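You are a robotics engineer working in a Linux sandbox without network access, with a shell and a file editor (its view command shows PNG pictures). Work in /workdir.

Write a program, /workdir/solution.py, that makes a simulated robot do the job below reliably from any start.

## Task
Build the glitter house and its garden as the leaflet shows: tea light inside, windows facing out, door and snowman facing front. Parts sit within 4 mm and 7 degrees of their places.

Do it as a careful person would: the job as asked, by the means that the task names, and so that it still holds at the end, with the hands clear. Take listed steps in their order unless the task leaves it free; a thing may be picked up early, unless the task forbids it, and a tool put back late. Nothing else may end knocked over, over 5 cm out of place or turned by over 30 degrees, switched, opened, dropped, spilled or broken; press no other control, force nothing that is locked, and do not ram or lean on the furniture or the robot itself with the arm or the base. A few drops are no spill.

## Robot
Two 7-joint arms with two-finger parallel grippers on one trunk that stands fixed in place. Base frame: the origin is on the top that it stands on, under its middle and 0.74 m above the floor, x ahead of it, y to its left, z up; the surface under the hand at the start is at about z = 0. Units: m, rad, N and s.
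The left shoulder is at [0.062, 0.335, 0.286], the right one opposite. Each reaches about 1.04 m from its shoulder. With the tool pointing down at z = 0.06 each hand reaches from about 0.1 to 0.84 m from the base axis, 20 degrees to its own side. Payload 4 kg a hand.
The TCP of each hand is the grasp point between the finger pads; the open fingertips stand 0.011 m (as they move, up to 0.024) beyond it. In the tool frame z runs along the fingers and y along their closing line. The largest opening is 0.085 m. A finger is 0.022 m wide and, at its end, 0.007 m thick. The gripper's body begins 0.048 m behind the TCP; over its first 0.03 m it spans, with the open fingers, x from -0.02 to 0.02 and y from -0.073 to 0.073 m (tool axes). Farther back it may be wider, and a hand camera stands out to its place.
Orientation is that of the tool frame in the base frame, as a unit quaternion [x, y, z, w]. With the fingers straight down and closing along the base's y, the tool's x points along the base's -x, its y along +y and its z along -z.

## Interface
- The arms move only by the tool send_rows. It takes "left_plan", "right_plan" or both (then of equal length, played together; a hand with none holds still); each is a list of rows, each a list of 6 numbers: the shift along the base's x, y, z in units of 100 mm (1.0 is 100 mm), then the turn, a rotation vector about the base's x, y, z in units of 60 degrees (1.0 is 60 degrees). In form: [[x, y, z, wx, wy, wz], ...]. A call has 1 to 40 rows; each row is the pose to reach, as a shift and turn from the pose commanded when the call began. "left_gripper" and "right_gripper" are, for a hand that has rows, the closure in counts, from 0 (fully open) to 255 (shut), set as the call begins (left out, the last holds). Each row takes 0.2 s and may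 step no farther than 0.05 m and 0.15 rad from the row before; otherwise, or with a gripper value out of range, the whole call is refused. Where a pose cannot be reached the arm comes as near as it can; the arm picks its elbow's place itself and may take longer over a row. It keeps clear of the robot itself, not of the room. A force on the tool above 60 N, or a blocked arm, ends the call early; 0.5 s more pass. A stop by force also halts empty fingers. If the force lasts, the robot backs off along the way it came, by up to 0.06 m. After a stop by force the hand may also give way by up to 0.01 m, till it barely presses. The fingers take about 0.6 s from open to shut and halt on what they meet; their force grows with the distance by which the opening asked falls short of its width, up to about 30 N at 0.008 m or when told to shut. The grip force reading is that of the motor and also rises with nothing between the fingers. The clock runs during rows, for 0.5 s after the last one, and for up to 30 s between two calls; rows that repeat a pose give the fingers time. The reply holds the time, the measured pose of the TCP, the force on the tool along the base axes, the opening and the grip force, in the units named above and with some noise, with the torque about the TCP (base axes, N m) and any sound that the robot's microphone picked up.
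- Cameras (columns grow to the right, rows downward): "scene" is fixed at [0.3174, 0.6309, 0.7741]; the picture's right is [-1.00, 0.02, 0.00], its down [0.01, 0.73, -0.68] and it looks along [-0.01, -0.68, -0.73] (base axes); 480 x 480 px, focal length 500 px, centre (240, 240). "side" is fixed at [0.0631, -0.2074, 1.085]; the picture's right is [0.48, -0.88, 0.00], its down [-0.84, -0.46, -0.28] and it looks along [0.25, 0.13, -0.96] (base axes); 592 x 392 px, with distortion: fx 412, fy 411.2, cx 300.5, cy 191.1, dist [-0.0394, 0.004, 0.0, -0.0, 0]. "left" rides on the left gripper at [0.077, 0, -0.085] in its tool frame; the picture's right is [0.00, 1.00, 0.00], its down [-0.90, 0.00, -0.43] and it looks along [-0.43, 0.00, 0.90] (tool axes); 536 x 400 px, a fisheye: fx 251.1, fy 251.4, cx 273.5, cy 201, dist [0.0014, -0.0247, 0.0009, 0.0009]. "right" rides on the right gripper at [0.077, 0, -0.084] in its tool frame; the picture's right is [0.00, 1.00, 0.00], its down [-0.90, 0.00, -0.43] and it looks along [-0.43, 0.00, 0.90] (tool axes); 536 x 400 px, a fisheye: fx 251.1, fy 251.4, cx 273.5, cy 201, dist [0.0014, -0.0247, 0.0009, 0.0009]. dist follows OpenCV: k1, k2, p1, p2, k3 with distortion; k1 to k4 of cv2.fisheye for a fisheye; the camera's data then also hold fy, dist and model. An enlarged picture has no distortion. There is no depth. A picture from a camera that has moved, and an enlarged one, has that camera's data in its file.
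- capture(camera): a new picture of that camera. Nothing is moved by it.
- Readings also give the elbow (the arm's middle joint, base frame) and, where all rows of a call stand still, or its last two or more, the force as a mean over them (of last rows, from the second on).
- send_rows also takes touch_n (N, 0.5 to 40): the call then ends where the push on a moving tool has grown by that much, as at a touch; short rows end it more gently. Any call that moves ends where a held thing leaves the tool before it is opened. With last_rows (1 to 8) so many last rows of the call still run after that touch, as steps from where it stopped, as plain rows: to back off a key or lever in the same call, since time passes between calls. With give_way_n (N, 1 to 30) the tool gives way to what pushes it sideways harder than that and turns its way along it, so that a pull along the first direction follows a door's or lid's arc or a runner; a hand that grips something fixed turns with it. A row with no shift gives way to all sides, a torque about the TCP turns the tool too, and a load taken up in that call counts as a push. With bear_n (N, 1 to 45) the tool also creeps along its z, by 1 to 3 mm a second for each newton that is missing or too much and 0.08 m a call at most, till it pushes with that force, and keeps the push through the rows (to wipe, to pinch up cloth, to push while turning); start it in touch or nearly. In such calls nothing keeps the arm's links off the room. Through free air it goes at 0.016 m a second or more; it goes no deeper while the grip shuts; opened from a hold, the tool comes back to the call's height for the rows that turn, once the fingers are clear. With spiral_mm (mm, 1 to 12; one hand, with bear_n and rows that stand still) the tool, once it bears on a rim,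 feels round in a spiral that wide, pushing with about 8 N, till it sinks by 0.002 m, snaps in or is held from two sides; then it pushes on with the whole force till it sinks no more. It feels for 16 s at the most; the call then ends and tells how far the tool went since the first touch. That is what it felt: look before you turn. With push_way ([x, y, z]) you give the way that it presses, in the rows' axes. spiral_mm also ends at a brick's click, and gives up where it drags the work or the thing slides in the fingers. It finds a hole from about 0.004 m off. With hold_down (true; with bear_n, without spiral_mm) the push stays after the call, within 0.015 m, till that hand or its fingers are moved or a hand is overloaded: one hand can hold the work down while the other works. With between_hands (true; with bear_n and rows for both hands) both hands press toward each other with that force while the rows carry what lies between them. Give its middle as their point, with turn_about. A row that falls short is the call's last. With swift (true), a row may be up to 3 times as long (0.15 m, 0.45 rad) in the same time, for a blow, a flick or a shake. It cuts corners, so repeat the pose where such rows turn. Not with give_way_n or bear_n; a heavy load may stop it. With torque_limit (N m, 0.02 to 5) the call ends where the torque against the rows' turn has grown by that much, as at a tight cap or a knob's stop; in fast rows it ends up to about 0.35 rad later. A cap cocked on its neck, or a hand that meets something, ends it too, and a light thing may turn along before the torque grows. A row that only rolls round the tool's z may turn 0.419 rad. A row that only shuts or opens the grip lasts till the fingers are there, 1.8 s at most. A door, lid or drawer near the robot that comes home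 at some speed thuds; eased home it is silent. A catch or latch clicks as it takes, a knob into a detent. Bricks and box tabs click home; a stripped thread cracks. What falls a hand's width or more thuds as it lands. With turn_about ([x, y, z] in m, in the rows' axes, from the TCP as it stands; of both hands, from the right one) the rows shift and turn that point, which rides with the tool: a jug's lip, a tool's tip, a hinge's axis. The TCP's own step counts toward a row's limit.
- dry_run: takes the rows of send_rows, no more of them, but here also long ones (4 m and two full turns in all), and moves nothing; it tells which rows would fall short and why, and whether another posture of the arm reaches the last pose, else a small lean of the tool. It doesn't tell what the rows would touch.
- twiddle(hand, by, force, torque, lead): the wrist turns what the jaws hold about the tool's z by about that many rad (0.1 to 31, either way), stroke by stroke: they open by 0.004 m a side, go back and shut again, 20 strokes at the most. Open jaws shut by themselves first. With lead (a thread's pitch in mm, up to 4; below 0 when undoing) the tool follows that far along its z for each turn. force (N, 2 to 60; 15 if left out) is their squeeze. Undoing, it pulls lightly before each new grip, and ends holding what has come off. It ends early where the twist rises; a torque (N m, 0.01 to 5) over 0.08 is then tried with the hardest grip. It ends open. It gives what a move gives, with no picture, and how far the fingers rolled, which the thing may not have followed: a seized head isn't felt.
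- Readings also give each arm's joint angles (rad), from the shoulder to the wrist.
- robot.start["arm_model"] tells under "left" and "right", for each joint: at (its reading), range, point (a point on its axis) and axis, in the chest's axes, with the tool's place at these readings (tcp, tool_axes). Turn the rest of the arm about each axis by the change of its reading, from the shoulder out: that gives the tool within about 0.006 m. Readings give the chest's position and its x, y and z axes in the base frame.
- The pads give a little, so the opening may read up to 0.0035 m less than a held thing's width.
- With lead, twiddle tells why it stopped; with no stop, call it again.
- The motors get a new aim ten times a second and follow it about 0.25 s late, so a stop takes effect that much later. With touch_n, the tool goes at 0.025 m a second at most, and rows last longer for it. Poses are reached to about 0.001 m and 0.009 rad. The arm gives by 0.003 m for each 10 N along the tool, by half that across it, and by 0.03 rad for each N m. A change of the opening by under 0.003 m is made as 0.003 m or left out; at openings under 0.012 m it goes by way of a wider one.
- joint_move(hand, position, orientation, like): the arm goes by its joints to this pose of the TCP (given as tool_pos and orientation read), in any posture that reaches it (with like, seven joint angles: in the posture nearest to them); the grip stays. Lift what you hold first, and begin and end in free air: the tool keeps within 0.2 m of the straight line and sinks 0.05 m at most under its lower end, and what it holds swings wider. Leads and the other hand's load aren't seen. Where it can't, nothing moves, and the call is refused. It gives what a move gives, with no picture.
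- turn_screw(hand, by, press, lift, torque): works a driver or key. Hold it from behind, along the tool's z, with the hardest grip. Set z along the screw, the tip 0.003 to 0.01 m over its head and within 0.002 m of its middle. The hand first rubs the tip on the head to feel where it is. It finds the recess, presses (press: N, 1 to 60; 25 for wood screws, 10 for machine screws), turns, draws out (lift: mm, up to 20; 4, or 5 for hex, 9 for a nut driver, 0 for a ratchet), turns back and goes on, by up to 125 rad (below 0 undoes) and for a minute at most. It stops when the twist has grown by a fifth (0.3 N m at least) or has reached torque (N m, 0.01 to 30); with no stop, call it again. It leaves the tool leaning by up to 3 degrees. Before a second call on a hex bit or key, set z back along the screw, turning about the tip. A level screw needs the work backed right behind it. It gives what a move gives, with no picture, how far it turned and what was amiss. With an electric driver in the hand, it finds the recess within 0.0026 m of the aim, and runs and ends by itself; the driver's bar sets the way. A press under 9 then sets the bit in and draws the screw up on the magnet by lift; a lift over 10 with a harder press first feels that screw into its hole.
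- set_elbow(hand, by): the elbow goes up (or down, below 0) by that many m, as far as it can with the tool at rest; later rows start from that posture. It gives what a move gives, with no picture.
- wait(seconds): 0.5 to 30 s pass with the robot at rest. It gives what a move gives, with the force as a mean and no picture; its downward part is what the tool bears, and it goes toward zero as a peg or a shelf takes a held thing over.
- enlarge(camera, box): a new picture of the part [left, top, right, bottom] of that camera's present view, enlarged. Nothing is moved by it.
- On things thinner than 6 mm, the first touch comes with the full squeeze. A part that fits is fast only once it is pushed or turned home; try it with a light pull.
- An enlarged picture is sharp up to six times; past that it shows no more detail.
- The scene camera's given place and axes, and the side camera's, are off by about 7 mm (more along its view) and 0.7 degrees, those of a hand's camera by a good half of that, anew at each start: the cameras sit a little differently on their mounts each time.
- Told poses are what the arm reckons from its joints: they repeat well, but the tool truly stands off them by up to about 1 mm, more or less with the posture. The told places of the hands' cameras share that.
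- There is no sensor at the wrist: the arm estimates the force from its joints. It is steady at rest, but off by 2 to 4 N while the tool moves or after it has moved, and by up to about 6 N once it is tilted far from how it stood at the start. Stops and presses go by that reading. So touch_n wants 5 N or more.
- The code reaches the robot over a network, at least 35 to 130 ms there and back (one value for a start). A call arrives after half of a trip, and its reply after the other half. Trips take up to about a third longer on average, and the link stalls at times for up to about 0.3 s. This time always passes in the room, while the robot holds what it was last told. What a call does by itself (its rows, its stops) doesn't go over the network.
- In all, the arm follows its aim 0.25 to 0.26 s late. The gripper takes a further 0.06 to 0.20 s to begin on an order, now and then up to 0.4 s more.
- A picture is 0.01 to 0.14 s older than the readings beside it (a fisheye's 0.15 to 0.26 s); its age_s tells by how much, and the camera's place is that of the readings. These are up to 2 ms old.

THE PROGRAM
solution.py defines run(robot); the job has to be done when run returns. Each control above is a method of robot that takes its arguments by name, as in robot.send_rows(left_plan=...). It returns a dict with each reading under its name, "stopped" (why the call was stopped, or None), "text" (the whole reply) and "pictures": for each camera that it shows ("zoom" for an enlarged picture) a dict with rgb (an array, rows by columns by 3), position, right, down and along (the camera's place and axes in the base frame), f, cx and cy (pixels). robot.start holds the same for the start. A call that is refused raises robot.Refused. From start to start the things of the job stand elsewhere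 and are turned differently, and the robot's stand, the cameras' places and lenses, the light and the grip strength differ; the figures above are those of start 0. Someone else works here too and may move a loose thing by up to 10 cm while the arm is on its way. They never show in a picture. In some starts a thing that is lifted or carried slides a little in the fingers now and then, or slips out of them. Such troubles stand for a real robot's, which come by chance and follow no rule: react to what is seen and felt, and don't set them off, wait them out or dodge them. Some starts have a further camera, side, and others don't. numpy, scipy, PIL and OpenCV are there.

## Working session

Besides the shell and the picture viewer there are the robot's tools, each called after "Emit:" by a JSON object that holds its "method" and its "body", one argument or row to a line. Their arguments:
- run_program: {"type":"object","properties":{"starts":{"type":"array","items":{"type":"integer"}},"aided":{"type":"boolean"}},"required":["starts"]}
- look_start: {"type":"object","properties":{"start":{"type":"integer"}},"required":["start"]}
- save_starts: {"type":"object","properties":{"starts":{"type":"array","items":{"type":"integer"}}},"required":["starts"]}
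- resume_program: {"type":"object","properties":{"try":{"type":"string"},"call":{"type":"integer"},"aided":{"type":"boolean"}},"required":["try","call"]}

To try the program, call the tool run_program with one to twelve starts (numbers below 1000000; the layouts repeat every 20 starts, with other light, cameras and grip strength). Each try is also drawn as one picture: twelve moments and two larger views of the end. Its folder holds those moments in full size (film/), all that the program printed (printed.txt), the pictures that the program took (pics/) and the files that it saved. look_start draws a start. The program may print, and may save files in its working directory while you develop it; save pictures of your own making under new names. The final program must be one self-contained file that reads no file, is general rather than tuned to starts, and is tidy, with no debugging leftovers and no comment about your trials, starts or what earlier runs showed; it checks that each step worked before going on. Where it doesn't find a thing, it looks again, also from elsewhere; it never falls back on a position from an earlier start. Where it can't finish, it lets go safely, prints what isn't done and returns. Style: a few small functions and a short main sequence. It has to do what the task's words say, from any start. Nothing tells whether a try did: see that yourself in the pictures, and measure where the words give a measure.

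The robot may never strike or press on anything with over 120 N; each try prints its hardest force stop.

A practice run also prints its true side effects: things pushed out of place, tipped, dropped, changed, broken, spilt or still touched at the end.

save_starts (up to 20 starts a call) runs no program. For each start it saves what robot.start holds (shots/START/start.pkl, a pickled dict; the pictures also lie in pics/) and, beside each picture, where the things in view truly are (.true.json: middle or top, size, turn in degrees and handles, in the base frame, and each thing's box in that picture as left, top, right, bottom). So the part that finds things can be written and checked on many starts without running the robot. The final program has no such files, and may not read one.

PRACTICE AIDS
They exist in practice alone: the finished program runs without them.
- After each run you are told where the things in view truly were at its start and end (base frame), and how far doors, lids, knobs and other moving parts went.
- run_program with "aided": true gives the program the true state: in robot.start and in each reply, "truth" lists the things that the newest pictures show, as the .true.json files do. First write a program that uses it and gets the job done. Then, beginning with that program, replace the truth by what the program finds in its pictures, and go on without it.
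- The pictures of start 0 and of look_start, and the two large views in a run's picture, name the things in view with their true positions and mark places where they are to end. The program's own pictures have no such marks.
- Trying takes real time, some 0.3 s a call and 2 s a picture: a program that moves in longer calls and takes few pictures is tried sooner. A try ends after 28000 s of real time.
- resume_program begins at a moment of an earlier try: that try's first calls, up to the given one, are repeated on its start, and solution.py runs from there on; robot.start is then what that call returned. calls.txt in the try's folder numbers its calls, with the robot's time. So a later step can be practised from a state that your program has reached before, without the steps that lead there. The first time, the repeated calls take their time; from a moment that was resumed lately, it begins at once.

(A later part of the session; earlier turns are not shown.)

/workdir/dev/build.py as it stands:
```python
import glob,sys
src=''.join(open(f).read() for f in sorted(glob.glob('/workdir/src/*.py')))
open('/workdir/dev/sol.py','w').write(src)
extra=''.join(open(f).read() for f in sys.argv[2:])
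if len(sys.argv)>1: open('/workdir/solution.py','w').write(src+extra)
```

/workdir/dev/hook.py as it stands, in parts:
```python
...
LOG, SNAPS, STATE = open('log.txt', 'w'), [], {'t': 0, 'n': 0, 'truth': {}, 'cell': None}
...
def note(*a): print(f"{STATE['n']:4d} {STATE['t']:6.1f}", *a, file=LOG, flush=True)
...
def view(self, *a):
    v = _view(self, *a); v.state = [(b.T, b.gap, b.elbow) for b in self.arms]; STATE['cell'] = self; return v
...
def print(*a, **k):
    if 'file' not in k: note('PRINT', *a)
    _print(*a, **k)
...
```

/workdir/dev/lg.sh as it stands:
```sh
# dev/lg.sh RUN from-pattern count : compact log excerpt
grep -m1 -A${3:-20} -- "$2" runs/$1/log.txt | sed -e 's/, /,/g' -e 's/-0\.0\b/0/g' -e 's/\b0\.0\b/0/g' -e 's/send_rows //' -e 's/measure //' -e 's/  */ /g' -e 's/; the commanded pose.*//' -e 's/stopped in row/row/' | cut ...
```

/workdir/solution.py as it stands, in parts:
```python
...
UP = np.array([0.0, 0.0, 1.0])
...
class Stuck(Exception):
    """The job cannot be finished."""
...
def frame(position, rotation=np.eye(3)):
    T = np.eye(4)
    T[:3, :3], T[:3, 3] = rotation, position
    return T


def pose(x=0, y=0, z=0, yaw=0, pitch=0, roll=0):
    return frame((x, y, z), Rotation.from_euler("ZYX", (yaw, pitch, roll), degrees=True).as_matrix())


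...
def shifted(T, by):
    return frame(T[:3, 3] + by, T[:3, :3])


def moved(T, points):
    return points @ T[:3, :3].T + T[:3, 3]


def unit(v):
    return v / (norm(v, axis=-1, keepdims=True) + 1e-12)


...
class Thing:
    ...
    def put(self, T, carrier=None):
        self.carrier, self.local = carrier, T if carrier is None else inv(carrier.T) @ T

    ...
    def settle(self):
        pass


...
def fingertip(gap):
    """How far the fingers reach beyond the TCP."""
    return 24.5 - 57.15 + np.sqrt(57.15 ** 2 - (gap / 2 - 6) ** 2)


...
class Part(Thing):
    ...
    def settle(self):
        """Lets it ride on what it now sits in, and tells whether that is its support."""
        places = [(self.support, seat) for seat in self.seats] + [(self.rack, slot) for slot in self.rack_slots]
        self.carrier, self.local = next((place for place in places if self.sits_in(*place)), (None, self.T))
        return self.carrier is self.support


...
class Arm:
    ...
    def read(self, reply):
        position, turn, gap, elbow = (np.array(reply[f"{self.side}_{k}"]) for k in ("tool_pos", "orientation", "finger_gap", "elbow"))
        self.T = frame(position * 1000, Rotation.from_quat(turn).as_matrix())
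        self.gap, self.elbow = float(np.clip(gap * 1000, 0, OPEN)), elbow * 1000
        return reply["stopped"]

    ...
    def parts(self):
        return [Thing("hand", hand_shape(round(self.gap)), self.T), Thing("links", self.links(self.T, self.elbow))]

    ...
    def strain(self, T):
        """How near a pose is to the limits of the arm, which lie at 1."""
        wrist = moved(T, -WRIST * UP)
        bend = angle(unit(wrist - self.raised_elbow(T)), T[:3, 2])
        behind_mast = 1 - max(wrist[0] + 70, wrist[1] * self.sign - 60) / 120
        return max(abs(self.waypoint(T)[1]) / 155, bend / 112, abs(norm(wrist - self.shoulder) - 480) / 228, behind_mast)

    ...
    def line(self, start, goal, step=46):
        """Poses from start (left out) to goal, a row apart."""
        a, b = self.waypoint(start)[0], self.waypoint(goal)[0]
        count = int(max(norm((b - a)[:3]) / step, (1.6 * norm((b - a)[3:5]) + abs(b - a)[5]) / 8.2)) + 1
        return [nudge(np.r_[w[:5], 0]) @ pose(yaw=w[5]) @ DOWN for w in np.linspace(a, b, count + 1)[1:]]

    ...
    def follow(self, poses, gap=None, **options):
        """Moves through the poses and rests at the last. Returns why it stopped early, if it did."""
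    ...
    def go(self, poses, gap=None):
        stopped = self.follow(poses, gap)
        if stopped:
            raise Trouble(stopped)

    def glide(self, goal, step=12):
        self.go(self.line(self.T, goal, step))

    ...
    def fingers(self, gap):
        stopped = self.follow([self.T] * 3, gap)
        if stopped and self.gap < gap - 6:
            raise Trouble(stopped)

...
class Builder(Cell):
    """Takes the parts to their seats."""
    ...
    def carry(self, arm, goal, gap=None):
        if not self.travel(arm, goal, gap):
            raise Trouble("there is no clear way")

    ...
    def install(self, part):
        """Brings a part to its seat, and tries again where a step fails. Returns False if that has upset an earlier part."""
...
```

```bash
cd /workdir; cat src/f_finding.py src/e_routes.py
```

```text
# ---------------------------------------------------------------- looking for things

TOUR = [(450, 400, 330, 270, 0), (330, 0, 250, 230, 0), (220, 30, 250, 140, 10), (330, 130, 250, 50, 0),
        (190, 200, 300, 35, 30), (330, 470, 300, 110, 0), (240, 330, 320, 190, 15)]
TABLE_TOP = (0, -620), (620, 620)
WOBBLE = np.array([1, 1, 1, 0.2, 0.2, 0.2])  # how far a camera may be off its told pose


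class Cell:
    """The two arms, and the things that they have found."""

    def __init__(self, robot):
        self.arms = [Arm(robot, "left"), Arm(robot, "right")]
        self.table = Thing("table", Shape([(UNKNOWN, box((-50, 800), (-900, 900), (-20, 0)))]))
        self.base = Thing("base", base_shape())
        self.racks = [Thing("wall rack", rack_shape(WALL_SLOTS)), Thing("tree rack", rack_shape(TREE_SLOTS))]
        for rack in self.racks:
            rack.faint = True
        self.parts = kit(self.base, *self.racks)
        self.scene, self.lost = [], None

    def other(self, arm):
        return self.arms[arm is self.arms[0]]

    def load(self, arm):
        return next((part for part in self.parts if part.carrier is arm), None)

    def obstacles(self, arm, *but):
        other = self.other(arm)
        return [t for t in self.scene if t.carrier is not arm and t not in but] + trunk() + other.parts() * (other not in but)

    def hand(self, arm, gap=None):
        load = self.load(arm)
        return Hand(arm, gap or arm.gap, self.obstacles(arm), load and (load.shape, load.local))

    def rise(self, arm):
        """Takes a hand up out of a tight place, as far as the arm goes."""
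        hand = self.hand(arm)
        goal = next(hand.ways_out(shifted(arm.T, 5 * UP)), shifted(arm.T, UP * (CRUISE - hand.lowest(arm.T))))
        arm.follow(arm.line(arm.T, goal, 20))

    def travel(self, arm, goal, gap=None):
        """Takes a hand to a pose if there is a clear way, and tells whether there was."""
        if gap and gap > arm.gap + 5 and self.hand(arm, gap).clearance(arm.T, 10) < 10:
            self.rise(arm)
        route = next((r for r in itertools.islice(self.hand(arm, gap).routes(arm.T, goal), 8) if arm.reaches(r)), None)
        if route:
            arm.go(route, gap)
        return bool(route)

    def park(self, *arms):
        """Takes free hands home, the higher one first."""
        def away(arm):
            return self.load(arm) is None and norm(arm.T - arm.home) > 3

        arms = sorted(filter(away, arms), key=lambda arm: -arm.T[2, 3])
        for arm in arms:
            self.travel(arm, arm.home)
        for arm in arms:
            if away(arm) and not self.travel(arm, arm.home):
                self.rise(arm)
            if away(arm) or norm(arm.elbow - arm.raised_elbow(arm.home)) > 70:
                arm.reset_posture()

    def view(self, arm, point, radius):
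        return View(arm.picture(point, radius), arm, [p for a in self.arms for p in a.parts()] + trunk())

    def tour(self):
        """Wide views of the whole table."""
        views = []
        for arm in self.arms:
            self.park(self.other(arm))
            for x, y, z, yaw, pitch in TOUR * (self.load(arm) is None):
                if self.travel(arm, tool_pose(x, y * arm.sign, z, yaw * arm.sign, pitch), OPEN):
                    views.append(self.view(arm, moved(arm.camera(), np.array([0, -100, 300])), 400))
        return views

    def face(self, thing, arms, unlike=(), hidden_by=(), axis=None, headroom=0):
        """Takes a free hand to where its camera sees most of a thing, and returns its arm.

        It looks from another side than the cameras at the poses unlike, if it can along a level axis,
        and so that its own fingers leave some headroom over the thing in view.
        """
        middle, options = thing.middle(), []
        screens = [t for t in self.scene if t.name != thing.name and t.carrier not in self.arms] + [thing, *hidden_by, *trunk()]
        for azimuth, slope, farther in itertools.product(range(0, 360, 20), (20, 38, 52, 63), (0, 100)):
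            toward = pose(yaw=azimuth, pitch=slope)[:3, 2]
            eye = middle + toward * (230 + farther + thing.shape.radius)
            seen = np.mean(in_sight(thing, eye, screens, 150)[2])
            amiss = farther / 5 + sum(max(0, 75 - angle(toward, unit(T[:3, 3] - middle))) for T in unlike)
            if axis is not None:
                amiss += (min(angle(unit(toward[:2]), way * unit(axis[:2])) for way in (1, -1)) / 11) ** 2
            for arm, aside in itertools.product([a for a in arms if self.load(a) is None], (0, -25, 25)):
                T = tool_pose(*eye, azimuth + 180 + aside, slope - 33 + headroom * slope / 500) @ frame(-arm.mount[:3, 3])
                way = norm((arm.waypoint(T)[0] - arm.waypoint(arm.T)[0]) / (50, 50, 50, 15, 15, 15))
                awkward = arm.effort(T) + abs(aside) / 3 + abs(slope - 42) / 4
                options.append((-40 * np.log(seen + 0.005) + amiss + way + awkward, (arm, T)))

        def crowding(option):
            arm, T = option
            if Hand(arm, OPEN, [*self.obstacles(arm), *hidden_by]).clearance(T, 25) < 25:
                return np.inf
            links = arm.links(T, arm.raised_elbow(T))
            return 2 * (15 - min((links.distance(t.shape, t.T, 15) for t in hidden_by), default=15))

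        for arm, T in itertools.islice(best_first(options, crowding), 40):
            self.park(self.other(arm))
            if self.travel(arm, T, OPEN):
                return arm
        raise Trouble(f"no place to see the {thing.name} from")

    def look_at(self, thing, margin, unlike=()):
        return self.view(self.face(thing, self.arms, [view.T for view in unlike]), thing.middle(), thing.shape.radius + margin)

    def check(self, thing, views):
        """Fits a thing, and what it sits on, to views; it has to be about where it was thought to be."""
        carrier = [(thing.carrier, (2, 2, 0.5, 0, 0, 1))] if isinstance(thing.carrier, Thing) else []
        free = carrier + [(thing, np.multiply(thing.freedom, 0.15 if carrier else 0.3))]
        if track(views, free, self.scene, [([view], WOBBLE) for view in views[1:]]):
            raise Lost(thing)

    def spot(self, thing, views, region=TABLE_TOP, ruled_out=(), kind=Evidence):
        """Puts a thing where it fits the views best, and tells how well its colours agree."""
        self.scene += [t for t in (thing, *self.parts) if (t is thing or t.rides_on(thing)) and t not in self.scene]
        evidence = kind(thing, views, self.scene, ruled_out)
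        thing.T = search(thing, evidence, *region)[0]
        return evidence.agreement(thing.T)

    def with_riders(self, thing):
        """What to fit so that a thing moves as one with all that sits in it."""
        return [(t, np.zeros(6)) for t in self.scene if t.carrier is thing] + [(thing, thing.freedom)]

    def fit_closely(self, thing, views, kind):
        """Fits a thing to views of it from near its present place, and tells whether its edges and colours are there."""
        place, cameras, fits = thing.middle()[:2], [view.local for view in views], []
        for T in [thing.T, *distinct(search(thing, kind(thing, views, self.scene), place - 14, place + 14), thing.shape)[:3]]:
            thing.T = T
            edges = max(fit(views, self.with_riders(thing), self.scene, (5, 2.5, 1.2, 0.6), [([v], WOBBLE) for v in views]))
            fits.append((edges, colour_fit(thing, views, self.scene), thing.T))
            for view, camera in zip(views, cameras):
                view.local = camera
        edges, colours, thing.T = max(fits, key=lambda found: found[0] + found[1] / 3)
        shown, whole = (sum(len(visible_edges(view, thing, scene, 800)[0]) for view in views) for scene in (self.scene, [thing]))
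        doubt = 0.35 * (1 - shown / (whole + 1)) * (kind is KeenEvidence)  # a shadow can pass for a half hidden thing
        return edges > 0.66 + doubt and colours > 0.15

    def examine(self, thing, kind=Evidence):
        """Tells whether a thing is about where it was spotted, by a close look from two sides."""
        spotted, views = thing.T, []
        for _ in range(2):
            views.append(self.look_at(thing, 22, views))
            found = self.fit_closely(thing, views, kind)
            if not found:
                thing.T = spotted
        return found

    def find(self, thing, views, region=TABLE_TOP):
        """Looks closely at the likeliest places in the views till the thing is found."""
        ruled_out, kind = [], KeenEvidence if thing.rests else Evidence
        for _ in range(3):
            self.spot(thing, views, region, ruled_out, kind)
            if self.examine(thing, kind):
                thing.settle()
                return True
            ruled_out.append(thing.middle())
        return False

    def find_again(self, thing):
        """Looks for a thing in what it sat in, round its last place, and then all over the table."""
        for arm in filter(self.load, self.arms):
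            self.travel(arm, arm.home)
        if isinstance(thing.carrier, Thing):
            self.find_again(thing.carrier)
            if self.examine(thing):
                return thing.settle()
        self.lost, last, near = thing, thing.T, (thing.middle()[:2] - 140, thing.middle()[:2] + 140)
        thing.put(last)
        first = self.look_at(thing, 140)
        if not self.find(thing, [first, self.look_at(thing, 140, [first])], near) and not self.find(thing, self.tour()):
            thing.put(last)
            raise Trouble(f"the {thing.name} is nowhere to be seen")
        self.lost = None

    def calibrate(self, views):
        """Finds the base, and by it each camera's white and how it is truly turned on the hand."""
        groups = [(arm, [view for view in views if view.arm is arm]) for arm in self.arms]
        cameras = [(own, (0, 0, 0, 0.5, 0.5, 0.5)) for _, own in groups]
        self.spot(self.base, views)
        for windows in ((12, 8, 4, 2), (2, 1, 0.6)):
            share, = refine(views, [(self.base, (20, 20, 0, 0, 0, 5))], self.scene, windows, cameras)
        if share < 0.5:
            return False
        for arm, own in groups:
            balance_white(arm, own, self.base)
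            arm.correction = inv(own[0].told) @ own[0].local
        return True

    def mark(self, thing, views, region=TABLE_TOP):
        """Notes roughly where a thing stands that is only to be kept clear of."""
        if self.spot(thing, views, region) < 0.25:
            self.scene.remove(thing)
        else:
            refine(views, [(thing, (30, 40, 0, 0, 0, 12))], self.scene, (40, 20, 10, 5))

    def find_base(self):
        """Tours the table till the base is found, and returns the views."""
        for _ in range(2):
            views, self.scene = self.tour(), []
            for arm in self.arms:
                balance_white(arm, [view for view in views if view.arm is arm])
            leaflet, tray = Thing("leaflet", leaflet_shape()), Thing("tray", tray_shape())
            self.mark(leaflet, views)
            if self.calibrate(views):
                self.mark(tray, views, ((0, -850), (620, 850)))
                tray.shape = Shape([(UNKNOWN, box((-141, 141), (-123, 123), (0, 70)))], 10)
                wall = pose(max(self.base.T[0, 3] + 350, leaflet.T[0, 3] + 228))
                self.scene.append(Thing("room wall", Shape([(CREAM, box((0, 50), (-900, 900), (0, 700)))]), wall))
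                return views
        raise Trouble("the base is nowhere to be seen")

    def survey(self):
        for arm in self.arms:
            arm.locate_camera()
            arm.glide(shifted(arm.T, UP * (330 - arm.T[2, 3])), 46)
            arm.reset_posture()
        views = self.find_base()
        for rack in reversed(self.racks):
            if self.spot(rack, views) < 0.12:
                self.find_again(rack)
            refine(views, self.with_riders(rack), self.scene, (8, 4, 2, 1))
        loose = sorted((part for part in self.parts if part.carrier is None), key=lambda part: -part.shape.radius)
        for part in loose:
            self.spot(part, views)
        for part in loose:
            if not self.examine(part):
                self.find_again(part)


# ---------------------------------------------------------------- finding ways

CRUISE, MARGIN, BACK_OFF = 175.0, 20.0, 60.0
SAG = 35.0  # room left under a load, which may slide or swing down between the pads


def best_first(options, *penalties):
    """The options, given as (cost, option), by rising cost; the slow penalties are added only where they matter."""
    queue = sorted((cost, k, 0, option) for k, (cost, option) in enumerate(options))
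    while queue and queue[0][0] < np.inf:
        cost, k, stage, option = heapq.heappop(queue)
        if stage == len(penalties):
            yield option
        else:
            heapq.heappush(queue, (cost + penalties[stage](option), k, stage + 1, option))


class Hand:
    """An arm's hand at some opening, with what it holds (a shape and its pose in the hand), among obstacles."""

    def __init__(self, arm, gap, obstacles, load=None):
        self.arm, self.obstacles = arm, [(t.shape, inv(t.T)) for t in obstacles]
        self.bodies = [(hand_shape(round(gap)), np.eye(4))] + [load] * bool(load)

    def clearance(self, T, limit=MARGIN):
        limit = min(limit, self.lowest(T))
        for (body, local), (shape, back) in itertools.product(self.bodies, self.obstacles):
            there, small = back @ T @ local, shape.radius < min(100, body.radius)
            limit = body.distance(shape, inv(there), limit) if small else shape.distance(body, there, limit)
        return limit

    def lowest(self, T):
        return min(moved(T @ local, body.outline)[:, 2].min() for body, local in self.bodies)

    def passes(self, poses, margin):
        return all(self.arm.strain(T) < 1.05 for T in poses) and all(self.clearance(T, margin) >= margin for T in poses)

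    def ways_out(self, T, height=CRUISE):
        """Poses at a height that can be reached straight from T, without coming closer to anything."""
        rise, margin = height - self.lowest(T), min(8, self.clearance(T) - 0.7)
        if rise < 1:
            yield T
            return
        back = -T[:3, 2]
        for way in (back, UP, back + UP, *(2 * UP + pose(yaw=yaw)[:3, 0] for yaw in range(0, 360, 45))):
            goal = shifted(T, way / max(way[2], 0.4) * rise)
            if self.passes(self.arm.line(T, goal, 10), margin):
                yield goal

    def retreat(self, T):
        """The direction in which to back away from T."""
        way = (next(self.ways_out(T), shifted(T, UP)) - T)[:3, 3]
        return unit(way) if way.any() else -T[:3, 2]

    def low_routes(self, start, goal):
        """Straight ways across for a load, no higher than it needs."""
        line = self.arm.line
        for height in range(65, 206, 35):
            a, b = (next(self.ways_out(T, height), None) for T in (start, goal))
            if a is not None and b is not None:
                across = line(a, b, 25)
                if self.passes([a, *across], MARGIN) and self.passes([shifted(T, -SAG * UP) for T in (a, *across)], 10):
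                    yield line(start, a, 22) + across + line(b, goal, 22)

    def routes(self, start, goal):
        """Ways from start to goal: out of the tight place, across, and in."""
        if len(self.bodies) > 1:
            yield from self.low_routes(start, goal)
        rng, line = np.random.default_rng(0), self.arm.line
        outs, ins = (list(itertools.islice(self.ways_out(T), 2)) for T in (start, goal))
        for attempt in range(40 * bool(outs and ins)):
            a, b = outs[attempt // 2 % len(outs)], ins[attempt % len(ins)]
            across = line(a, b)
            if attempt >= 4:
                via = shifted(across[rng.integers(len(across))], rng.uniform((-60, -120, 0), (160, 120, 100)))
                across = line(a, via) + line(via, b)
            if self.passes([a, *across], min(self.clearance(a), self.clearance(b)) - 1):
                yield line(start, a, 22) + across + line(b, goal, 22)

    def approach(self, T):
        """A route to where the hand stands back from T, or None."""
        if next(self.ways_out(T), None) is None:
            return None
        return next(self.routes(self.arm.T, shifted(T, self.retreat(T) * BACK_OFF)), None)
```

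Emit:
{"method": "resume_program", "body": {
  "try": "039_start205",
  "call": 143,
  "aided": true
}}

```text
start 205: the program ran to its end; ended at 766 s after 122 calls; force stops 0; side effects: none; picture: runs/046_start205/film.png
truly, at the start (base frame, m): snowy base middle [0.353, 0.016, 0.013], turned -99.0 degrees; battery tea light middle [0.283, 0.233, 0.037], turned 90.0 degrees; door wall middle [0.374, 0.345, 0.066], turned -90.0 degrees; back wall middle [0.43, 0.345, 0.066], turned -90.0 degrees; side wall middle [0.378, 0.233, 0.042], turned -90.0 degrees; side wall middle [0.43, 0.233, 0.042], turned -90.0 degrees; house roof middle [0.429, -0.421, 0.049], turned -56.0 degrees; green tree half middle [0.253, -0.227, 0.057], turned -90.0 degrees; teal tree half middle [0.365, -0.227, 0.057], turned -90.0 degrees; green tree half middle [0.309, -0.227, 0.057], turned -90.0 degrees; teal tree half middle [0.421, -0.227, 0.057], turned -90.0 degrees; picket fence middle [0.263, 0.345, 0.029], turned -90.0 degrees; picket fence middle [0.318, 0.345, 0.029], turned -90.0 degrees; snowman body middle [0.479, -0.235, 0.015], turned -84.0 degrees; snowman head middle [0.182, -0.188, 0.015], turned -5.0 degrees; street lamp middle [0.263, -0.383, 0.053], turned -90.0 degrees
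truly, at the end (base frame, m): snowy base middle [0.353, 0.016, 0.013], turned -99.0 degrees; battery tea light middle [0.385, 0.01, 0.04], turned 151.0 degrees; door wall middle [0.353, 0.343, 0.065], turned -90.0 degrees; back wall middle [0.49, 0.324, 0.002], turned -90.0 degrees; side wall middle [0.361, 0.232, 0.042], turned -90.0 degrees; side wall middle [0.413, 0.233, 0.042], turned -90.0 degrees; house roof middle [0.429, -0.421, 0.049], turned -56.0 degrees; green tree half middle [0.253, -0.227, 0.057], turned -90.0 degrees; teal tree half middle [0.365, -0.227, 0.057], turned -90.0 degrees; green tree half middle [0.309, -0.227, 0.057], turned -90.0 degrees; teal tree half middle [0.421, -0.227, 0.057], turned -90.0 degrees; picket fence middle [0.245, 0.343, 0.029], turned -90.0 degrees; picket fence middle [0.3, 0.343, 0.029], turned -90.0 degrees; snowman body middle [0.479, -0.235, 0.015], turned -84.0 degrees; snowman head middle [0.182, -0.188, 0.015], turned -5.0 degrees; street lamp middle [0.263, -0.383, 0.053], turned -90.0 degrees
Stopped, as enough pushes. Not in place: back wall, door wall, left wall, right wall, roof, left green tree half, right green tree half, left teal tree half, right teal tree half, street lamp, snowman body, snowman head, left fence, right fence.
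```

```bash
cd /workdir; bash dev/lg.sh 046_start205 "choose" 50 170; ls runs/046_start205/film; sed -n 176,186p runs/046_start205/calls.txt; cat dev/hook.py | head -80
```

```text
 160 401.8 choose back wall NONE
 161 401.8 choose PUSH back wall left press 0 rows 7 lean 0 turn 0 to [460.2,330.6,1.5,-65.1,75.4,-75.4]
 171 426.2 fit_closely #3 examine back wall 0.97 1v True col 0.78 [451.8,326.3,1.0,-67.4,71.4,-72.0] true[-0.2,-0.9,0.5] y-93.0/-93 t90/89.5
 174 434.0 fit_closely #4 examine back wall 0.96 2v True col 0.72 [451.2,325.6,1.2,-67.6,71.7,-71.7] true[0.4,-0.2,0.7] y-93.0/-93 t90/89.9
 176 440.4 choose back wall NONE
 177 440.4 choose PUSH back wall left press 0 rows 49 lean 0 turn 0 to [434.2,319.0,-1.6,3.9,-3.9,-90.0]
 186 471.3 fit_closely #5 examine wall rack 0.84 1v True col 0.87 [327.9,294.6,0.1,0,0,-90.3] 
 189 483.4 fit_closely #6 examine wall rack 0.79 2v True col 0.90 [328.3,295.3,0,0,0,-90.1] 
 192 494.6 fit_closely #7 examine back wall 0.24 1v False col 0.34 [504.1,301.5,31.8,-81.2,-63.0,68.2] true[53.9,15.8,-25.2] y-90.0/83 t90/94.4
 196 506.9 fit_closely #8 examine back wall 0.26 2v False col 0.26 [440.6,255.5,69.8,-69.2,-115.9,-67.6] true[57.7,17.0,-38.1] y-90.0/137 t90/119.9
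 203 524.4 spot #9 back wall 0.53 [439.3,323.9,-1.0,-68.5,69.1,-69.9]
 206 551.4 fit_closely #10 examine back wall 0.92 1v True col 0.80 [439.8,324.5,0.6,-69.4,69.4,-69.5] true[-0.3,-0.3,1.5] y-90.0/-90 t90/90.1
 210 567.6 fit_closely #11 examine back wall 0.93 2v True col 0.67 [439.5,324.1,0.7,-69.0,69.4,-69.5] true[0,0.2,1.1] y-90.0/-90 t90/89.9
 210 567.6 find_again back wall
 212 584.9 choose back wall NONE
 213 584.9 choose PUSH back wall left press 0 rows 49 lean 0 turn 0 to [425.3,323.9,-1.6,3.9,-3.9,-90.0]
 222 616.3 fit_closely #12 examine wall rack 0.85 1v True col 0.86 [319.1,293.7,0,0,0,-89.8] 
 225 627.6 fit_closely #13 examine wall rack 0.79 2v True col 0.90 [319.8,294.4,0,0,0,-89.6] 
 228 639.0 fit_closely #14 examine back wall 0.25 1v False col 0.26 [494.7,308.8,26.9,-75.4,-65.9,74.1] true[54.8,14.9,-24.1] y-90.0/90 t90/90.8
 232 651.4 fit_closely #15 examine back wall 0.18 2v False col 0.21 [439.3,254.3,55.1,-55.1,-105.6,-77.5] true[55.3,12.4,-37.8] y-90.0/161 t90/104.9
 239 669.0 spot #16 back wall 0.58 [430.5,322.6,2.7,-71.4,69.8,-68.0]
 242 694.8 fit_closely #17 examine back wall 0.92 1v True col 0.79 [430.1,323.1,4.0,-71.0,68.7,-69.8] true[0.4,0.5,-1.4] y-90.0/-90 t90/90.6
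 246 710.4 fit_closely #18 examine back wall 0.92 2v True col 0.68 [430.4,323.7,0.7,-69.2,69.1,-69.1] true[0.1,0.1,1.1] y-90.0/-90 t90/89.9
 246 710.4 find_again back wall
 249 732.5 joint_move left gap 85.1 0 F [0.1,-1.3,1.0] z 330.5 
 261 751.2 #19 inspect base 0.94 d[1.3,0.2,0,0,0,0] true[1.6,1.4,-0.6] y-99.0/-99 t0/0
 261 751.2 #19 inspect tea light 0.86 d[0.6,0.1,-0.7,-0.5,-0.1,0] true[1.8,0.9,1.5] y151.0/-99 t0/0.5
 261 751.2 inspect False
 264 760.8 choose back wall NONE
 265 760.8 choose PUSH back wall left press 0 rows 49 lean 0 turn 0 to [416.6,323.2,-1.6,3.9,-3.9,-89.6]
 265 760.8 PRINT Stopped,as enough pushes. Not in place: back wall,door wall,left wall,right wall,roof,left green tree half,right green tree half,left teal tree half,righ
 265 760.8 END real 528 cpu 221
00_328s.png
01_366s.png
02_399s.png
03_451s.png
04_478s.png
05_507s.png
06_548s.png
07_582s.png
08_613s.png
09_691s.png
10_729s.png
11_766s.png
176 440.4 s send_rows
177 445.5 s dry_run
178 445.8 s dry_run
179 450.8 s send_rows
180 452.8 s send_rows
181 455.6 s send_rows
182 464.1 s send_rows
183 466.4 s send_rows
184 467.9 s dry_run
185 471.3 s send_rows
186 471.4 s enlarge


# ---- development hook: logs only
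import pickle, sys, time, traceback
LOG, SNAPS, STATE = open('log.txt', 'w'), [], {'t': 0, 'n': 0, 'truth': {}, 'cell': None}
NAMES = {'tea light': 'battery tea light', 'roof': 'house roof', 'base': 'snowy base', 'left wall': 'side wall', 'right wall': 'side wall', 'left fence': 'picket fence', 'right fence': 'picket fence'}
def note(*a): print(f"{STATE['n']:4d} {STATE['t']:6.1f}", *a, file=LOG, flush=True)
def v6(T): return np.round(np.r_[T[:3, 3], Rotation.from_matrix(T[:3, :3]).as_rotvec(degrees=True)], 1).tolist()
def true_off(t):
    name = NAMES.get(t.name, t.name.replace('left ', '').replace('right ', ''))
    c = [q for q in STATE['truth'] if q['name'] == name]
    if not c: return ''
    m = moved(t.T, t.shape.middle * ((0, 0, 1) if 'head' in name else 1)); q = min(c, key=lambda q: norm(np.array(q['centre']) * 1000 - m))
    return f"true{np.round(np.array(q['centre']) * 1000 - m, 1).tolist()} y{q['yaw']}/{np.degrees(np.arctan2(t.T[1, 0], t.T[0, 0])):.0f} t{q['tilt']}/{angle(t.T[:3, 2], UP):.1f}"
_call = Arm.call
def call(self, control, **k):
    try: r = _call(self, control, **k)
    except Trouble as e: note('REFUSED', str(e)[:200]); raise
    STATE['n'] += 1; STATE['t'] = r.get('t', STATE['t'])
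    if control == 'enlarge': STATE['truth'] = r.get('truth', {})
    if control == 'dry_run' and 'fall short' in r['text']: note('  dry:', r['text'][:170])
    if control in ('send_rows', 'joint_move'):
        s = self.side; snd = [l for l in r['text'].split('\n') if 'sound' in l or 'hear' in l]
        rows = k.get(s + '_plan')
        if rows:
            w = np.array(rows[-1]); G = frame(self.T[:3, 3] + w[:3] * 100, Rotation.from_rotvec(w[3:] * np.pi / 3).as_matrix() @ self.T[:3, :3])
            A = frame(np.array(r[s + '_tool_pos']) * 1000, Rotation.from_quat(r[s + '_orientation']).as_matrix())
            if not r['stopped'] and (norm((G - A)[:3, 3]) > 3 or turn_between(G, A) > 2): note('  SHORT', np.round((A - G)[:3, 3], 1), round(turn_between(G, A), 1), np.round(np.degrees(r[s + '_joint angles'])), len(rows))
        if r['stopped'] or snd or 'touch_n' in k or sys._getframe(2).f_code.co_name == 'holds' or control == 'joint_move':
            note(' ', control, s, 'gap', round(r[s + '_finger_gap'] * 1000, 1), r[s + '_gripper_force'], 'F', r[s + '_force'], 'z', round(r[s + '_tool_pos'][2] * 1000, 1), r['stopped'] or '', snd or '')
    return r
Arm.call = call
def snap(label, views, free, scene, windows, loose):
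    things = list(scene) + [t for t, _ in free if t not in scene]
    vs = [dict(jpg=cv2.imencode('.jpg', v.raw, [1, 96, cv2.IMWRITE_JPEG_SAMPLING_FACTOR, cv2.IMWRITE_JPEG_SAMPLING_FACTOR_444])[1], told=v.told, local=v.local, mount=v.mount, f=v.f, centre=v.centre, side=v.arm.side, white=v.arm.white, state=getattr(v, 'state', None)) for v in views]
    SNAPS.append(dict(truth=STATE['truth'], label=label, n=STATE['n'], views=vs, things=[(t.name, t.T, t.carrier.name if isinstance(t.carrier, Thing) else None) for t in things],
                      free=[(t.name, s) for t, s in free], windows=windows, loose=[([views.index(v) for v in g], s) for g, s in loose]))
_view = Cell.view
def view(self, *a):
    v = _view(self, *a); v.state = [(b.T, b.gap, b.elbow) for b in self.arms]; STATE['cell'] = self; return v
Cell.view = view
_refine = refine
def refine(views, free, scene, windows=(5, 2.5, 1.2, 0.6), loose=()):
    fr = sys._getframe(1)
    while fr.f_code.co_name in ('fit', 'track'): fr = fr.f_back
    label = fr.f_code.co_name.replace('fit_closely', 'examine'); before = [t.T for t, _ in free]; cams = [g[0].T for g, _ in loose]
    if label == 'has_slid': return _refine(views, free, scene, windows, loose)
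    new = not (SNAPS and STATE.get('last') is views[-1])
    if new and (len(views) < 5 or label == 'calibrate'): snap(label, views, free, scene, windows, loose)
    STATE['last'] = views[-1]
    out = _refine(views, free, scene, windows, loose)
    p = free[-1][0]; rel = ''
    if label == 'measure':
        plan = fr.f_locals['plan']; w = v6(inv(plan.support.T @ plan.seat) @ p.T); rel = f' seat{w[:5] if p.round else w}'
    if label == 'locate_camera': note('camera', v6(inv(views[0].told) @ views[0].local), round(out[0], 2))
    elif label != 'examine': note(f'#{len(SNAPS) - 1}', label + '!WIDE' * (windows[0] == 15), ' | '.join(f"{t.name} {s:.2f}" + (f" d{v6(inv(b) @ t.T)} {true_off(t)}" if t is p else f" {true_off(t).split(' y')[0]}") for (t, _), b, s in zip(free, before, out)) + rel)
    else: STATE.setdefault('edges', []).append(round(float(out[-1]), 2))
    return out
def logged(cls, name, text):
    old = getattr(cls, name)
    def new(self, *a, **k):
        try: r = old(self, *a, **k)
        except Trouble as e: note(name, 'RAISED', type(e).__name__, getattr(e.args[0], 'name', e.args[0])); raise
        note(name, text(self, r, *a)); return r
    setattr(cls, name, new)
_spot = Cell.spot
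def spot(self, thing, views, *a):
    if STATE.get('spotted') is not views[-1] and self.parts[0] in self.scene and len(views) < 5: snap('spot', views, [(thing, thing.freedom)], self.scene, (5, 2, 1), [])
    STATE['spotted'] = views[-1]
    return _spot(self, thing, views, *a)
Cell.spot = spot
logged(Cell, 'spot', lambda s, r, t, *a: f'#{len(SNAPS) - 1} {t.name} {r:.2f} {v6(t.T)}')
logged(Cell, 'fit_closely', lambda s, r, t, v, kind: f"#{len(SNAPS) - 1} examine {t.name} {max(STATE.pop('edges'))} {len(v)}v {r} col {colour_fit(t, v, s.scene):.2f} {v6(t.T)} {true_off(t)}")
def plan_text(t, p):
    if not p: return f'{t.name} NONE'
    if isinstance(p, Push): return f"PUSH {t.name} {p.arm.side} press {p.force} rows {len(p.path)} lean {angle(p.path[0][:3, 2], -UP):.0f} turn {turn_between(p.path[0], p.path[-1]):.0f} to {v6(p.outcome[-1][1])}"
    rest = p.giver.seat if p.giver else t.T
    return (f"HANDOVER [{plan_text(t, p.giver)}] " if p.giver else '') + f"{t.name} {p.arm.side} on {p.support.name} lean {angle((rest @ p.grip.T)[:3, 2], -UP):.0f}/{angle((p.support.T @ p.seat @ p.grip.T)[:3, 2], -UP):.0f} grip {np.round(moved(p.grip.T, UP * (fingertip(p.grip.width) - 11))).tolist()}"
logged(Planner, 'choose', lambda s, p: plan_text(s.part, p))
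logged(Pusher, 'choose', lambda s, p: plan_text(s.part, p))
```

```bash
cd /workdir/dev; cat > hook_tip.py <<'EOF'


def build(self):
    wall = self.parts[1]; wall.put(wall.T); self.lost = wall; self.parts[0].settle(); self.install(wall)
Builder.build = build
_push = Builder.push
def truths(b, arm, at):
    b.view(arm, at, 250); return {q['name']: q for q in STATE['truth']}
def push(b, wall, plan):
    if len(plan.outcome) < 2: return _push(b, wall, plan)
    arm, rack = plan.arm, plan.outcome[0][0]; cen = lambda q: np.array(q['centre']) * 1000
    R = plan.path[0][:3, :3]; way = unit((plan.outcome[0][1] - rack.T)[:3, 3]); edge0 = rack.T[:3, 3] @ way - 110; d0 = None
    b.carry(arm, shifted(plan.path[0], 90 * UP), 1)
    TR = [(-1.5, lambda s: 2 + min(15 * s, 11), 2, 39, (1,)), (0, lambda s: 2 + min(15 * s, 11), 2, 39, (0.3, 0.42, 0.55, 0.7, 1)),
          (-1.5, lambda s: 2 + 20 * s, 1.5, 30, (1,)), (0, lambda s: 2 + 20 * s, 1.5, 30, (1,)), (-2.5, lambda s: 2 + min(15 * s, 11), 2, 39, (1,)),
          (-1.5, lambda s: 2 + 20 * s, 1.5, 16, (1,))]
    for z0, u, power, rows, stops in TR:
        q = truths(b, arm, moved(arm.T, 100 * UP) + 60 * way); w = q['back wall']
        d0 = cen(q['door wall']) if d0 is None else d0; edge = edge0 + (cen(q['door wall']) - d0) @ way
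        peak = cen(w) - 59.5 * pose(yaw=(w['yaw'] + 90 + 90) % 180 - 90)[:3, :3] @ way; peak[2] = 0
        side = peak - way * (peak @ way)
        note('TRIAL', z0, power, rows, 'wall', w['tilt'], w['yaw'], 'gap to rack', round(edge - peak @ way - 119, 1))
        if w['tilt'] < 85: break
        hand = lambda y, z: frame(side + way * (y - 11) + UP * (z + z0 + fingertip(0)), R)
        def at(s):
            a = np.radians(95 * s ** power); return hand(edge + u(s) - 119 * np.cos(a), 119 * np.sin(a) - 1.6 * s)
        arm.glide(hand(peak @ way - 10, 40), 30); arm.glide(hand(peak @ way - 10, 0), 8)
        note('TRIAL down', arm.robot.wait(seconds=0.5)['left_force'], round(arm.T[2, 3] - fingertip(0), 1))
        arm.follow(arm.line(arm.T, at(0), 3)); ss = np.linspace(0, 1, rows); s0 = -1; r0 = cen(q['door wall'])
        for s1 in stops:
            why = arm.follow([at(s) for s in ss if s0 < s <= s1]); s0 = s1
            q = truths(b, arm, moved(arm.T, 40 * UP) + 40 * way); w = q.get('back wall')
            note('TRIAL  at', round(95 * s1 ** power), why, w and w['tilt'], 'rack', 'door wall' in q and (cen(q['door wall']) - r0) @ way)
            if w and w['tilt'] > 88: break
        arm.follow(arm.line(arm.T, shifted(arm.T, 20 * UP), 3)); arm.glide(hand(edge + 10, 150), 20)
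        w = truths(b, arm, moved(arm.T, 100 * UP))['back wall']; note('TRIAL end', w['tilt'])
        if w['tilt'] < 40:
            top = cen(w) @ way + 59.5 * np.sin(np.radians(w['tilt']))
            arm.follow(arm.line(arm.T, hand(top + 27, 150), 20) + arm.line(hand(top + 27, 150), hand(top + 27, 110), 10) + arm.line(hand(top + 27, 110), hand(top - 15, 110), 3))
        arm.glide(hand(edge - 100, 150), 30)
    raise Stuck('enough')
Builder.push = push
EOF
python3 build.py x hook.py /tmp/res.py hook_tip.py; python3 -c "import ast;ast.parse(open('/workdir/solution.py').read())"
```

```text
(no output)
```

Emit:
{"method": "resume_program", "body": {
  "try": "039_start205",
  "call": 143,
  "aided": true
}}

```text
start 205: the program ran to its end; ended at 567 s after 108 calls; force stops 0; side effects: none; picture: runs/047_start205/film.png
truly, at the start (base frame, m): snowy base middle [0.353, 0.016, 0.013], turned -99.0 degrees; battery tea light middle [0.283, 0.233, 0.037], turned 90.0 degrees; door wall middle [0.374, 0.345, 0.066], turned -90.0 degrees; back wall middle [0.43, 0.345, 0.066], turned -90.0 degrees; side wall middle [0.378, 0.233, 0.042], turned -90.0 degrees; side wall middle [0.43, 0.233, 0.042], turned -90.0 degrees; house roof middle [0.429, -0.421, 0.049], turned -56.0 degrees; green tree half middle [0.253, -0.227, 0.057], turned -90.0 degrees; teal tree half middle [0.365, -0.227, 0.057], turned -90.0 degrees; green tree half middle [0.309, -0.227, 0.057], turned -90.0 degrees; teal tree half middle [0.421, -0.227, 0.057], turned -90.0 degrees; picket fence middle [0.263, 0.345, 0.029], turned -90.0 degrees; picket fence middle [0.318, 0.345, 0.029], turned -90.0 degrees; snowman body middle [0.479, -0.235, 0.015], turned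 -84.0 degrees; snowman head middle [0.182, -0.188, 0.015], turned -5.0 degrees; street lamp middle [0.263, -0.383, 0.053], turned -90.0 degrees
truly, at the end (base frame, m): snowy base middle [0.353, 0.016, 0.013], turned -99.0 degrees; battery tea light middle [0.385, 0.01, 0.04], turned 151.0 degrees; door wall middle [0.273, 0.335, 0.065], turned -84.0 degrees; back wall middle [0.412, 0.328, 0.002], turned -85.0 degrees; side wall middle [0.289, 0.227, 0.042], turned -84.0 degrees; side wall middle [0.342, 0.232, 0.042], turned -84.0 degrees; house roof middle [0.429, -0.421, 0.049], turned -56.0 degrees; green tree half middle [0.253, -0.227, 0.057], turned -90.0 degrees; teal tree half middle [0.365, -0.227, 0.057], turned -90.0 degrees; green tree half middle [0.309, -0.227, 0.057], turned -90.0 degrees; teal tree half middle [0.421, -0.227, 0.057], turned -90.0 degrees; picket fence middle [0.165, 0.326, 0.029], turned -84.0 degrees; picket fence middle [0.22, 0.33, 0.029], turned -84.0 degrees; snowman body middle [0.479, -0.235, 0.015], turned -84.0 degrees; snowman head middle [0.182, -0.188, 0.015], turned -5.0 degrees; street lamp middle [0.263, -0.383, 0.053], turned -90.0 degrees
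Stopped, as enough. Not in place: back wall, door wall, left wall, right wall, roof, left green tree half, right green tree half, left teal tree half, right teal tree half, street lamp, snowman body, snowman head, left fence, right fence.
```

```bash
cd /workdir; grep "TRIAL\|Error\|thud" runs/047*/log.txt | cut -c1-200; tail -5 runs/047*/printed.txt | cut -c1-200
```

```text
 180  448.5 TRIAL -1.5 2 39 wall 90 -93.0 gap to rack 5.2
 182  451.6 TRIAL down [-1.0, -1.8, 5.2] -0.3
 185  463.3 TRIAL  at 95 None 90 rack 12.998233097157243
 188  466.8 TRIAL end 90
 190  468.6 TRIAL 0 2 39 wall 90 -90.0 gap to rack 4.3
 192  472.1 TRIAL down [-1.5, 0.5, 2.2] 0.4
 195  478.4 TRIAL  at 9 None 82 rack 8.998239201622766
 197  480.1 TRIAL  at 17 None 75 rack 10.996489086060196
 199  482.1 TRIAL  at 29 None 90 rack 14.996482981594673
 202  486.6 TRIAL end 90
 204  488.3 TRIAL -1.5 1.5 30 wall 90 -89.0 gap to rack 5.3
 206  491.9 TRIAL down [0.7, -1.0, 4.5] -0.4
 209  501.7 TRIAL  at 95 None 90 rack 17.996478403245533
 212  505.3 TRIAL end 90
 214  507.0 TRIAL 0 1.5 30 wall 90 -88.0 gap to rack 5.3
 216  510.7 TRIAL down [0.6, -0.1, 2.2] -0.1
 219  520.7 TRIAL  at 95 None 90 rack 14.998230044924481
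 222  524.2 TRIAL end 90
 224  525.9 TRIAL -2.5 2 39 wall 90 -87.0 gap to rack 5.2
 226  529.7 TRIAL down [-0.9, -0.3, 6.4] -0.3
 229  541.4 TRIAL  at 95 None 90 rack 19.99647535101277
 232  544.9 TRIAL end 90
 234  546.6 TRIAL -1.5 1.5 16 wall 90 -86.0 gap to rack 5.2
 236  550.2 TRIAL down [-0.6, 0.4, 3.2] -0.4
 239  557.3 TRIAL  at 95 None 90 rack 19.99647535101277
 242  560.8 TRIAL end 90
Stopped, as enough. Not in place: back wall, door wall, left wall, right wall, roof, left green tree half, right green tree half, left teal tree half, right teal tree half, street lamp, snowman body, 
```

```bash
cd /workdir/dev; python3 - <<'EOF'
s=open('hook_tip.py').read()
i=s.index("    TR = ["); j=s.index("        q = truths(b, arm, moved(arm.T, 100 * UP) + 60")
s=s[:i]+'''    R0 = R; ST = (0.2, 0.35, 0.5, 0.7, 1); u = lambda s: 1.5 + 9 * s; power, rows = 1.5, 24
    TR = [('side', 3.7, ST), ('pad', 0, ST), ('side', -3.7, (1,)), ('pad', 0, (1,)), ('back', 0, ST), ('side', 3.7, (1,)), ('pad', 4, (1,)), ('side', -3.7, ST)]
    for k, (kind, aside, stops) in enumerate(TR):
        z0 = -1.5; gap = {'side': 0, 'pad': 60, 'back': 0}[kind]; off = {'side': 11, 'pad': -30, 'back': 7.5}[kind]
        R = R0 if kind == 'side' else min((R0 @ pose(yaw=y)[:3, :3] for y in (90, -90)), key=lambda Q: arm.strain(frame(arm.T[:3, 3], Q)))
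        lean = Rotation.from_rotvec(np.cross(way, UP) * np.radians(5 * (kind == 'pad'))).as_matrix()
'''+s[j:]
s=s.replace("side = peak - way * (peak @ way)","side = peak - way * (peak @ way) + aside * np.cross(way, UP); edge = peak @ way + 119.5 if k else edge - 2")
s=s.replace("note('TRIAL', z0, power, rows,","note('TRIAL', kind, aside,")
s=s.replace("frame(side + way * (y - 11) + UP * (z + z0 + fingertip(0)), R)","frame(side + way * y + UP * (z + z0) + lean @ (UP * fingertip(gap) - off * way), lean @ R)")
s=s.replace("119 * np.sin(a) - 1.6 * s)","119 * np.sin(a) - 1.6 * s - max(0, np.degrees(a) - 60) / 7)")
s=s.replace("arm.glide(hand(peak @ way - 10, 40), 30);","arm.go(arm.line(arm.T, hand(peak @ way - 10, 100), 30), gap); arm.glide(hand(peak @ way - 10, 40), 30);")
s=s.replace("round(arm.T[2, 3] - fingertip(0), 1))","round(arm.T[2, 3] - fingertip(gap), 1), arm.gap)")
s=s.replace("        if w['tilt'] < 40:\n","        if w['tilt'] < 40:\n            gap, off, lean = 0, 11, np.eye(3); arm.fingers(0)\n")
open('hook_tip.py','w').write(s)
EOF
python3 build.py x hook.py /tmp/res.py hook_tip.py; python3 -c "
import ast;ast.parse(open('/workdir/solution.py').read())
import numpy as np
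from scipy.spatial.transform import Rotation as R
way=np.array([1.,0,0]);UP=np.array([0,0,1.]);print(R.from_rotvec(np.cross(way,UP)*0.087).apply(way))"
```

```text
[0.99621789 0.         0.08689029]
```

Emit:
{"method": "resume_program", "body": {
  "try": "039_start205",
  "call": 143,
  "aided": true
}}

```text
start 205: the program ran to its end; ended at 535 s after 94 calls; force stops 0; side effects: none; picture: runs/048_start205/film.png
truly, at the start (base frame, m): snowy base middle [0.353, 0.016, 0.013], turned -99.0 degrees; battery tea light middle [0.283, 0.233, 0.037], turned 90.0 degrees; door wall middle [0.374, 0.345, 0.066], turned -90.0 degrees; back wall middle [0.43, 0.345, 0.066], turned -90.0 degrees; side wall middle [0.378, 0.233, 0.042], turned -90.0 degrees; side wall middle [0.43, 0.233, 0.042], turned -90.0 degrees; house roof middle [0.429, -0.421, 0.049], turned -56.0 degrees; green tree half middle [0.253, -0.227, 0.057], turned -90.0 degrees; teal tree half middle [0.365, -0.227, 0.057], turned -90.0 degrees; green tree half middle [0.309, -0.227, 0.057], turned -90.0 degrees; teal tree half middle [0.421, -0.227, 0.057], turned -90.0 degrees; picket fence middle [0.263, 0.345, 0.029], turned -90.0 degrees; picket fence middle [0.318, 0.345, 0.029], turned -90.0 degrees; snowman body middle [0.479, -0.235, 0.015], turned -84.0 degrees; snowman head middle [0.182, -0.188, 0.015], turned -5.0 degrees; street lamp middle [0.263, -0.383, 0.053], turned -90.0 degrees
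truly, at the end (base frame, m): snowy base middle [0.353, 0.016, 0.013], turned -99.0 degrees; battery tea light middle [0.385, 0.01, 0.04], turned 151.0 degrees; door wall middle [0.35, 0.341, 0.065], turned -91.0 degrees; back wall middle [0.419, 0.312, 0.022], turned -92.0 degrees; side wall middle [0.355, 0.231, 0.042], turned -91.0 degrees; side wall middle [0.407, 0.23, 0.042], turned -91.0 degrees; house roof middle [0.429, -0.421, 0.049], turned -56.0 degrees; green tree half middle [0.253, -0.227, 0.057], turned -90.0 degrees; teal tree half middle [0.365, -0.227, 0.057], turned -90.0 degrees; green tree half middle [0.309, -0.227, 0.057], turned -90.0 degrees; teal tree half middle [0.421, -0.227, 0.057], turned -90.0 degrees; picket fence middle [0.242, 0.344, 0.029], turned -91.0 degrees; picket fence middle [0.297, 0.342, 0.029], turned -91.0 degrees; snowman body middle [0.479, -0.235, 0.015], turned -84.0 degrees; snowman head middle [0.182, -0.188, 0.015], turned -5.0 degrees; street lamp middle [0.263, -0.383, 0.053], turned -90.0 degrees
Stopped, as enough. Not in place: back wall, door wall, left wall, right wall, roof, left green tree half, right green tree half, left teal tree half, right teal tree half, street lamp, snowman body, snowman head, left fence, right fence.
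```

```bash
cd /workdir; grep "TRIAL\|Error\|thud" runs/048*/log.txt | cut -c12-120; tail -5 runs/048*/printed.txt | cut -c1-200
```

```text
 TRIAL side 3.7 wall 90 -94.0 gap to rack 1.2
 TRIAL down [-0.7, -1.2, 3.3] -0.1 0.0
 TRIAL  at 8 None 86 rack 1.9982498844374295
 TRIAL  at 20 None 76 rack 2.998248358321049
 TRIAL  at 34 None 90 rack 2.998248358321049
 TRIAL end 90
 TRIAL pad 0 wall 90 -95.0 gap to rack 0.5
 TRIAL down [-1.8, -0.3, 6.9] 2.3 60.5
 TRIAL  at 8 None 86 rack 1.9965028211076201
 TRIAL  at 20 None 90 rack 2.9965012949912397
 TRIAL end 90
 TRIAL side -3.7 wall 90 -92.0 gap to rack 0.5
 TRIAL down [-1.9, -0.8, 4.7] -0.3 0.0
 TRIAL  at 95 None 90 rack 9.999984738836194
 TRIAL end 90
 TRIAL pad 0 wall 90 -91.0 gap to rack 0.5
 TRIAL down [-1.7, -1.6, 4.1] 2.4 59.6
 TRIAL  at 95 None 74 rack 7.998240727739146
 TRIAL end 70
 TRIAL back 0 wall 70 -92.0 gap to rack 0.5
Stopped, as enough. Not in place: back wall, door wall, left wall, right wall, roof, left green tree half, right green tree half, left teal tree half, right teal tree half, street lamp, snowman body, 
```

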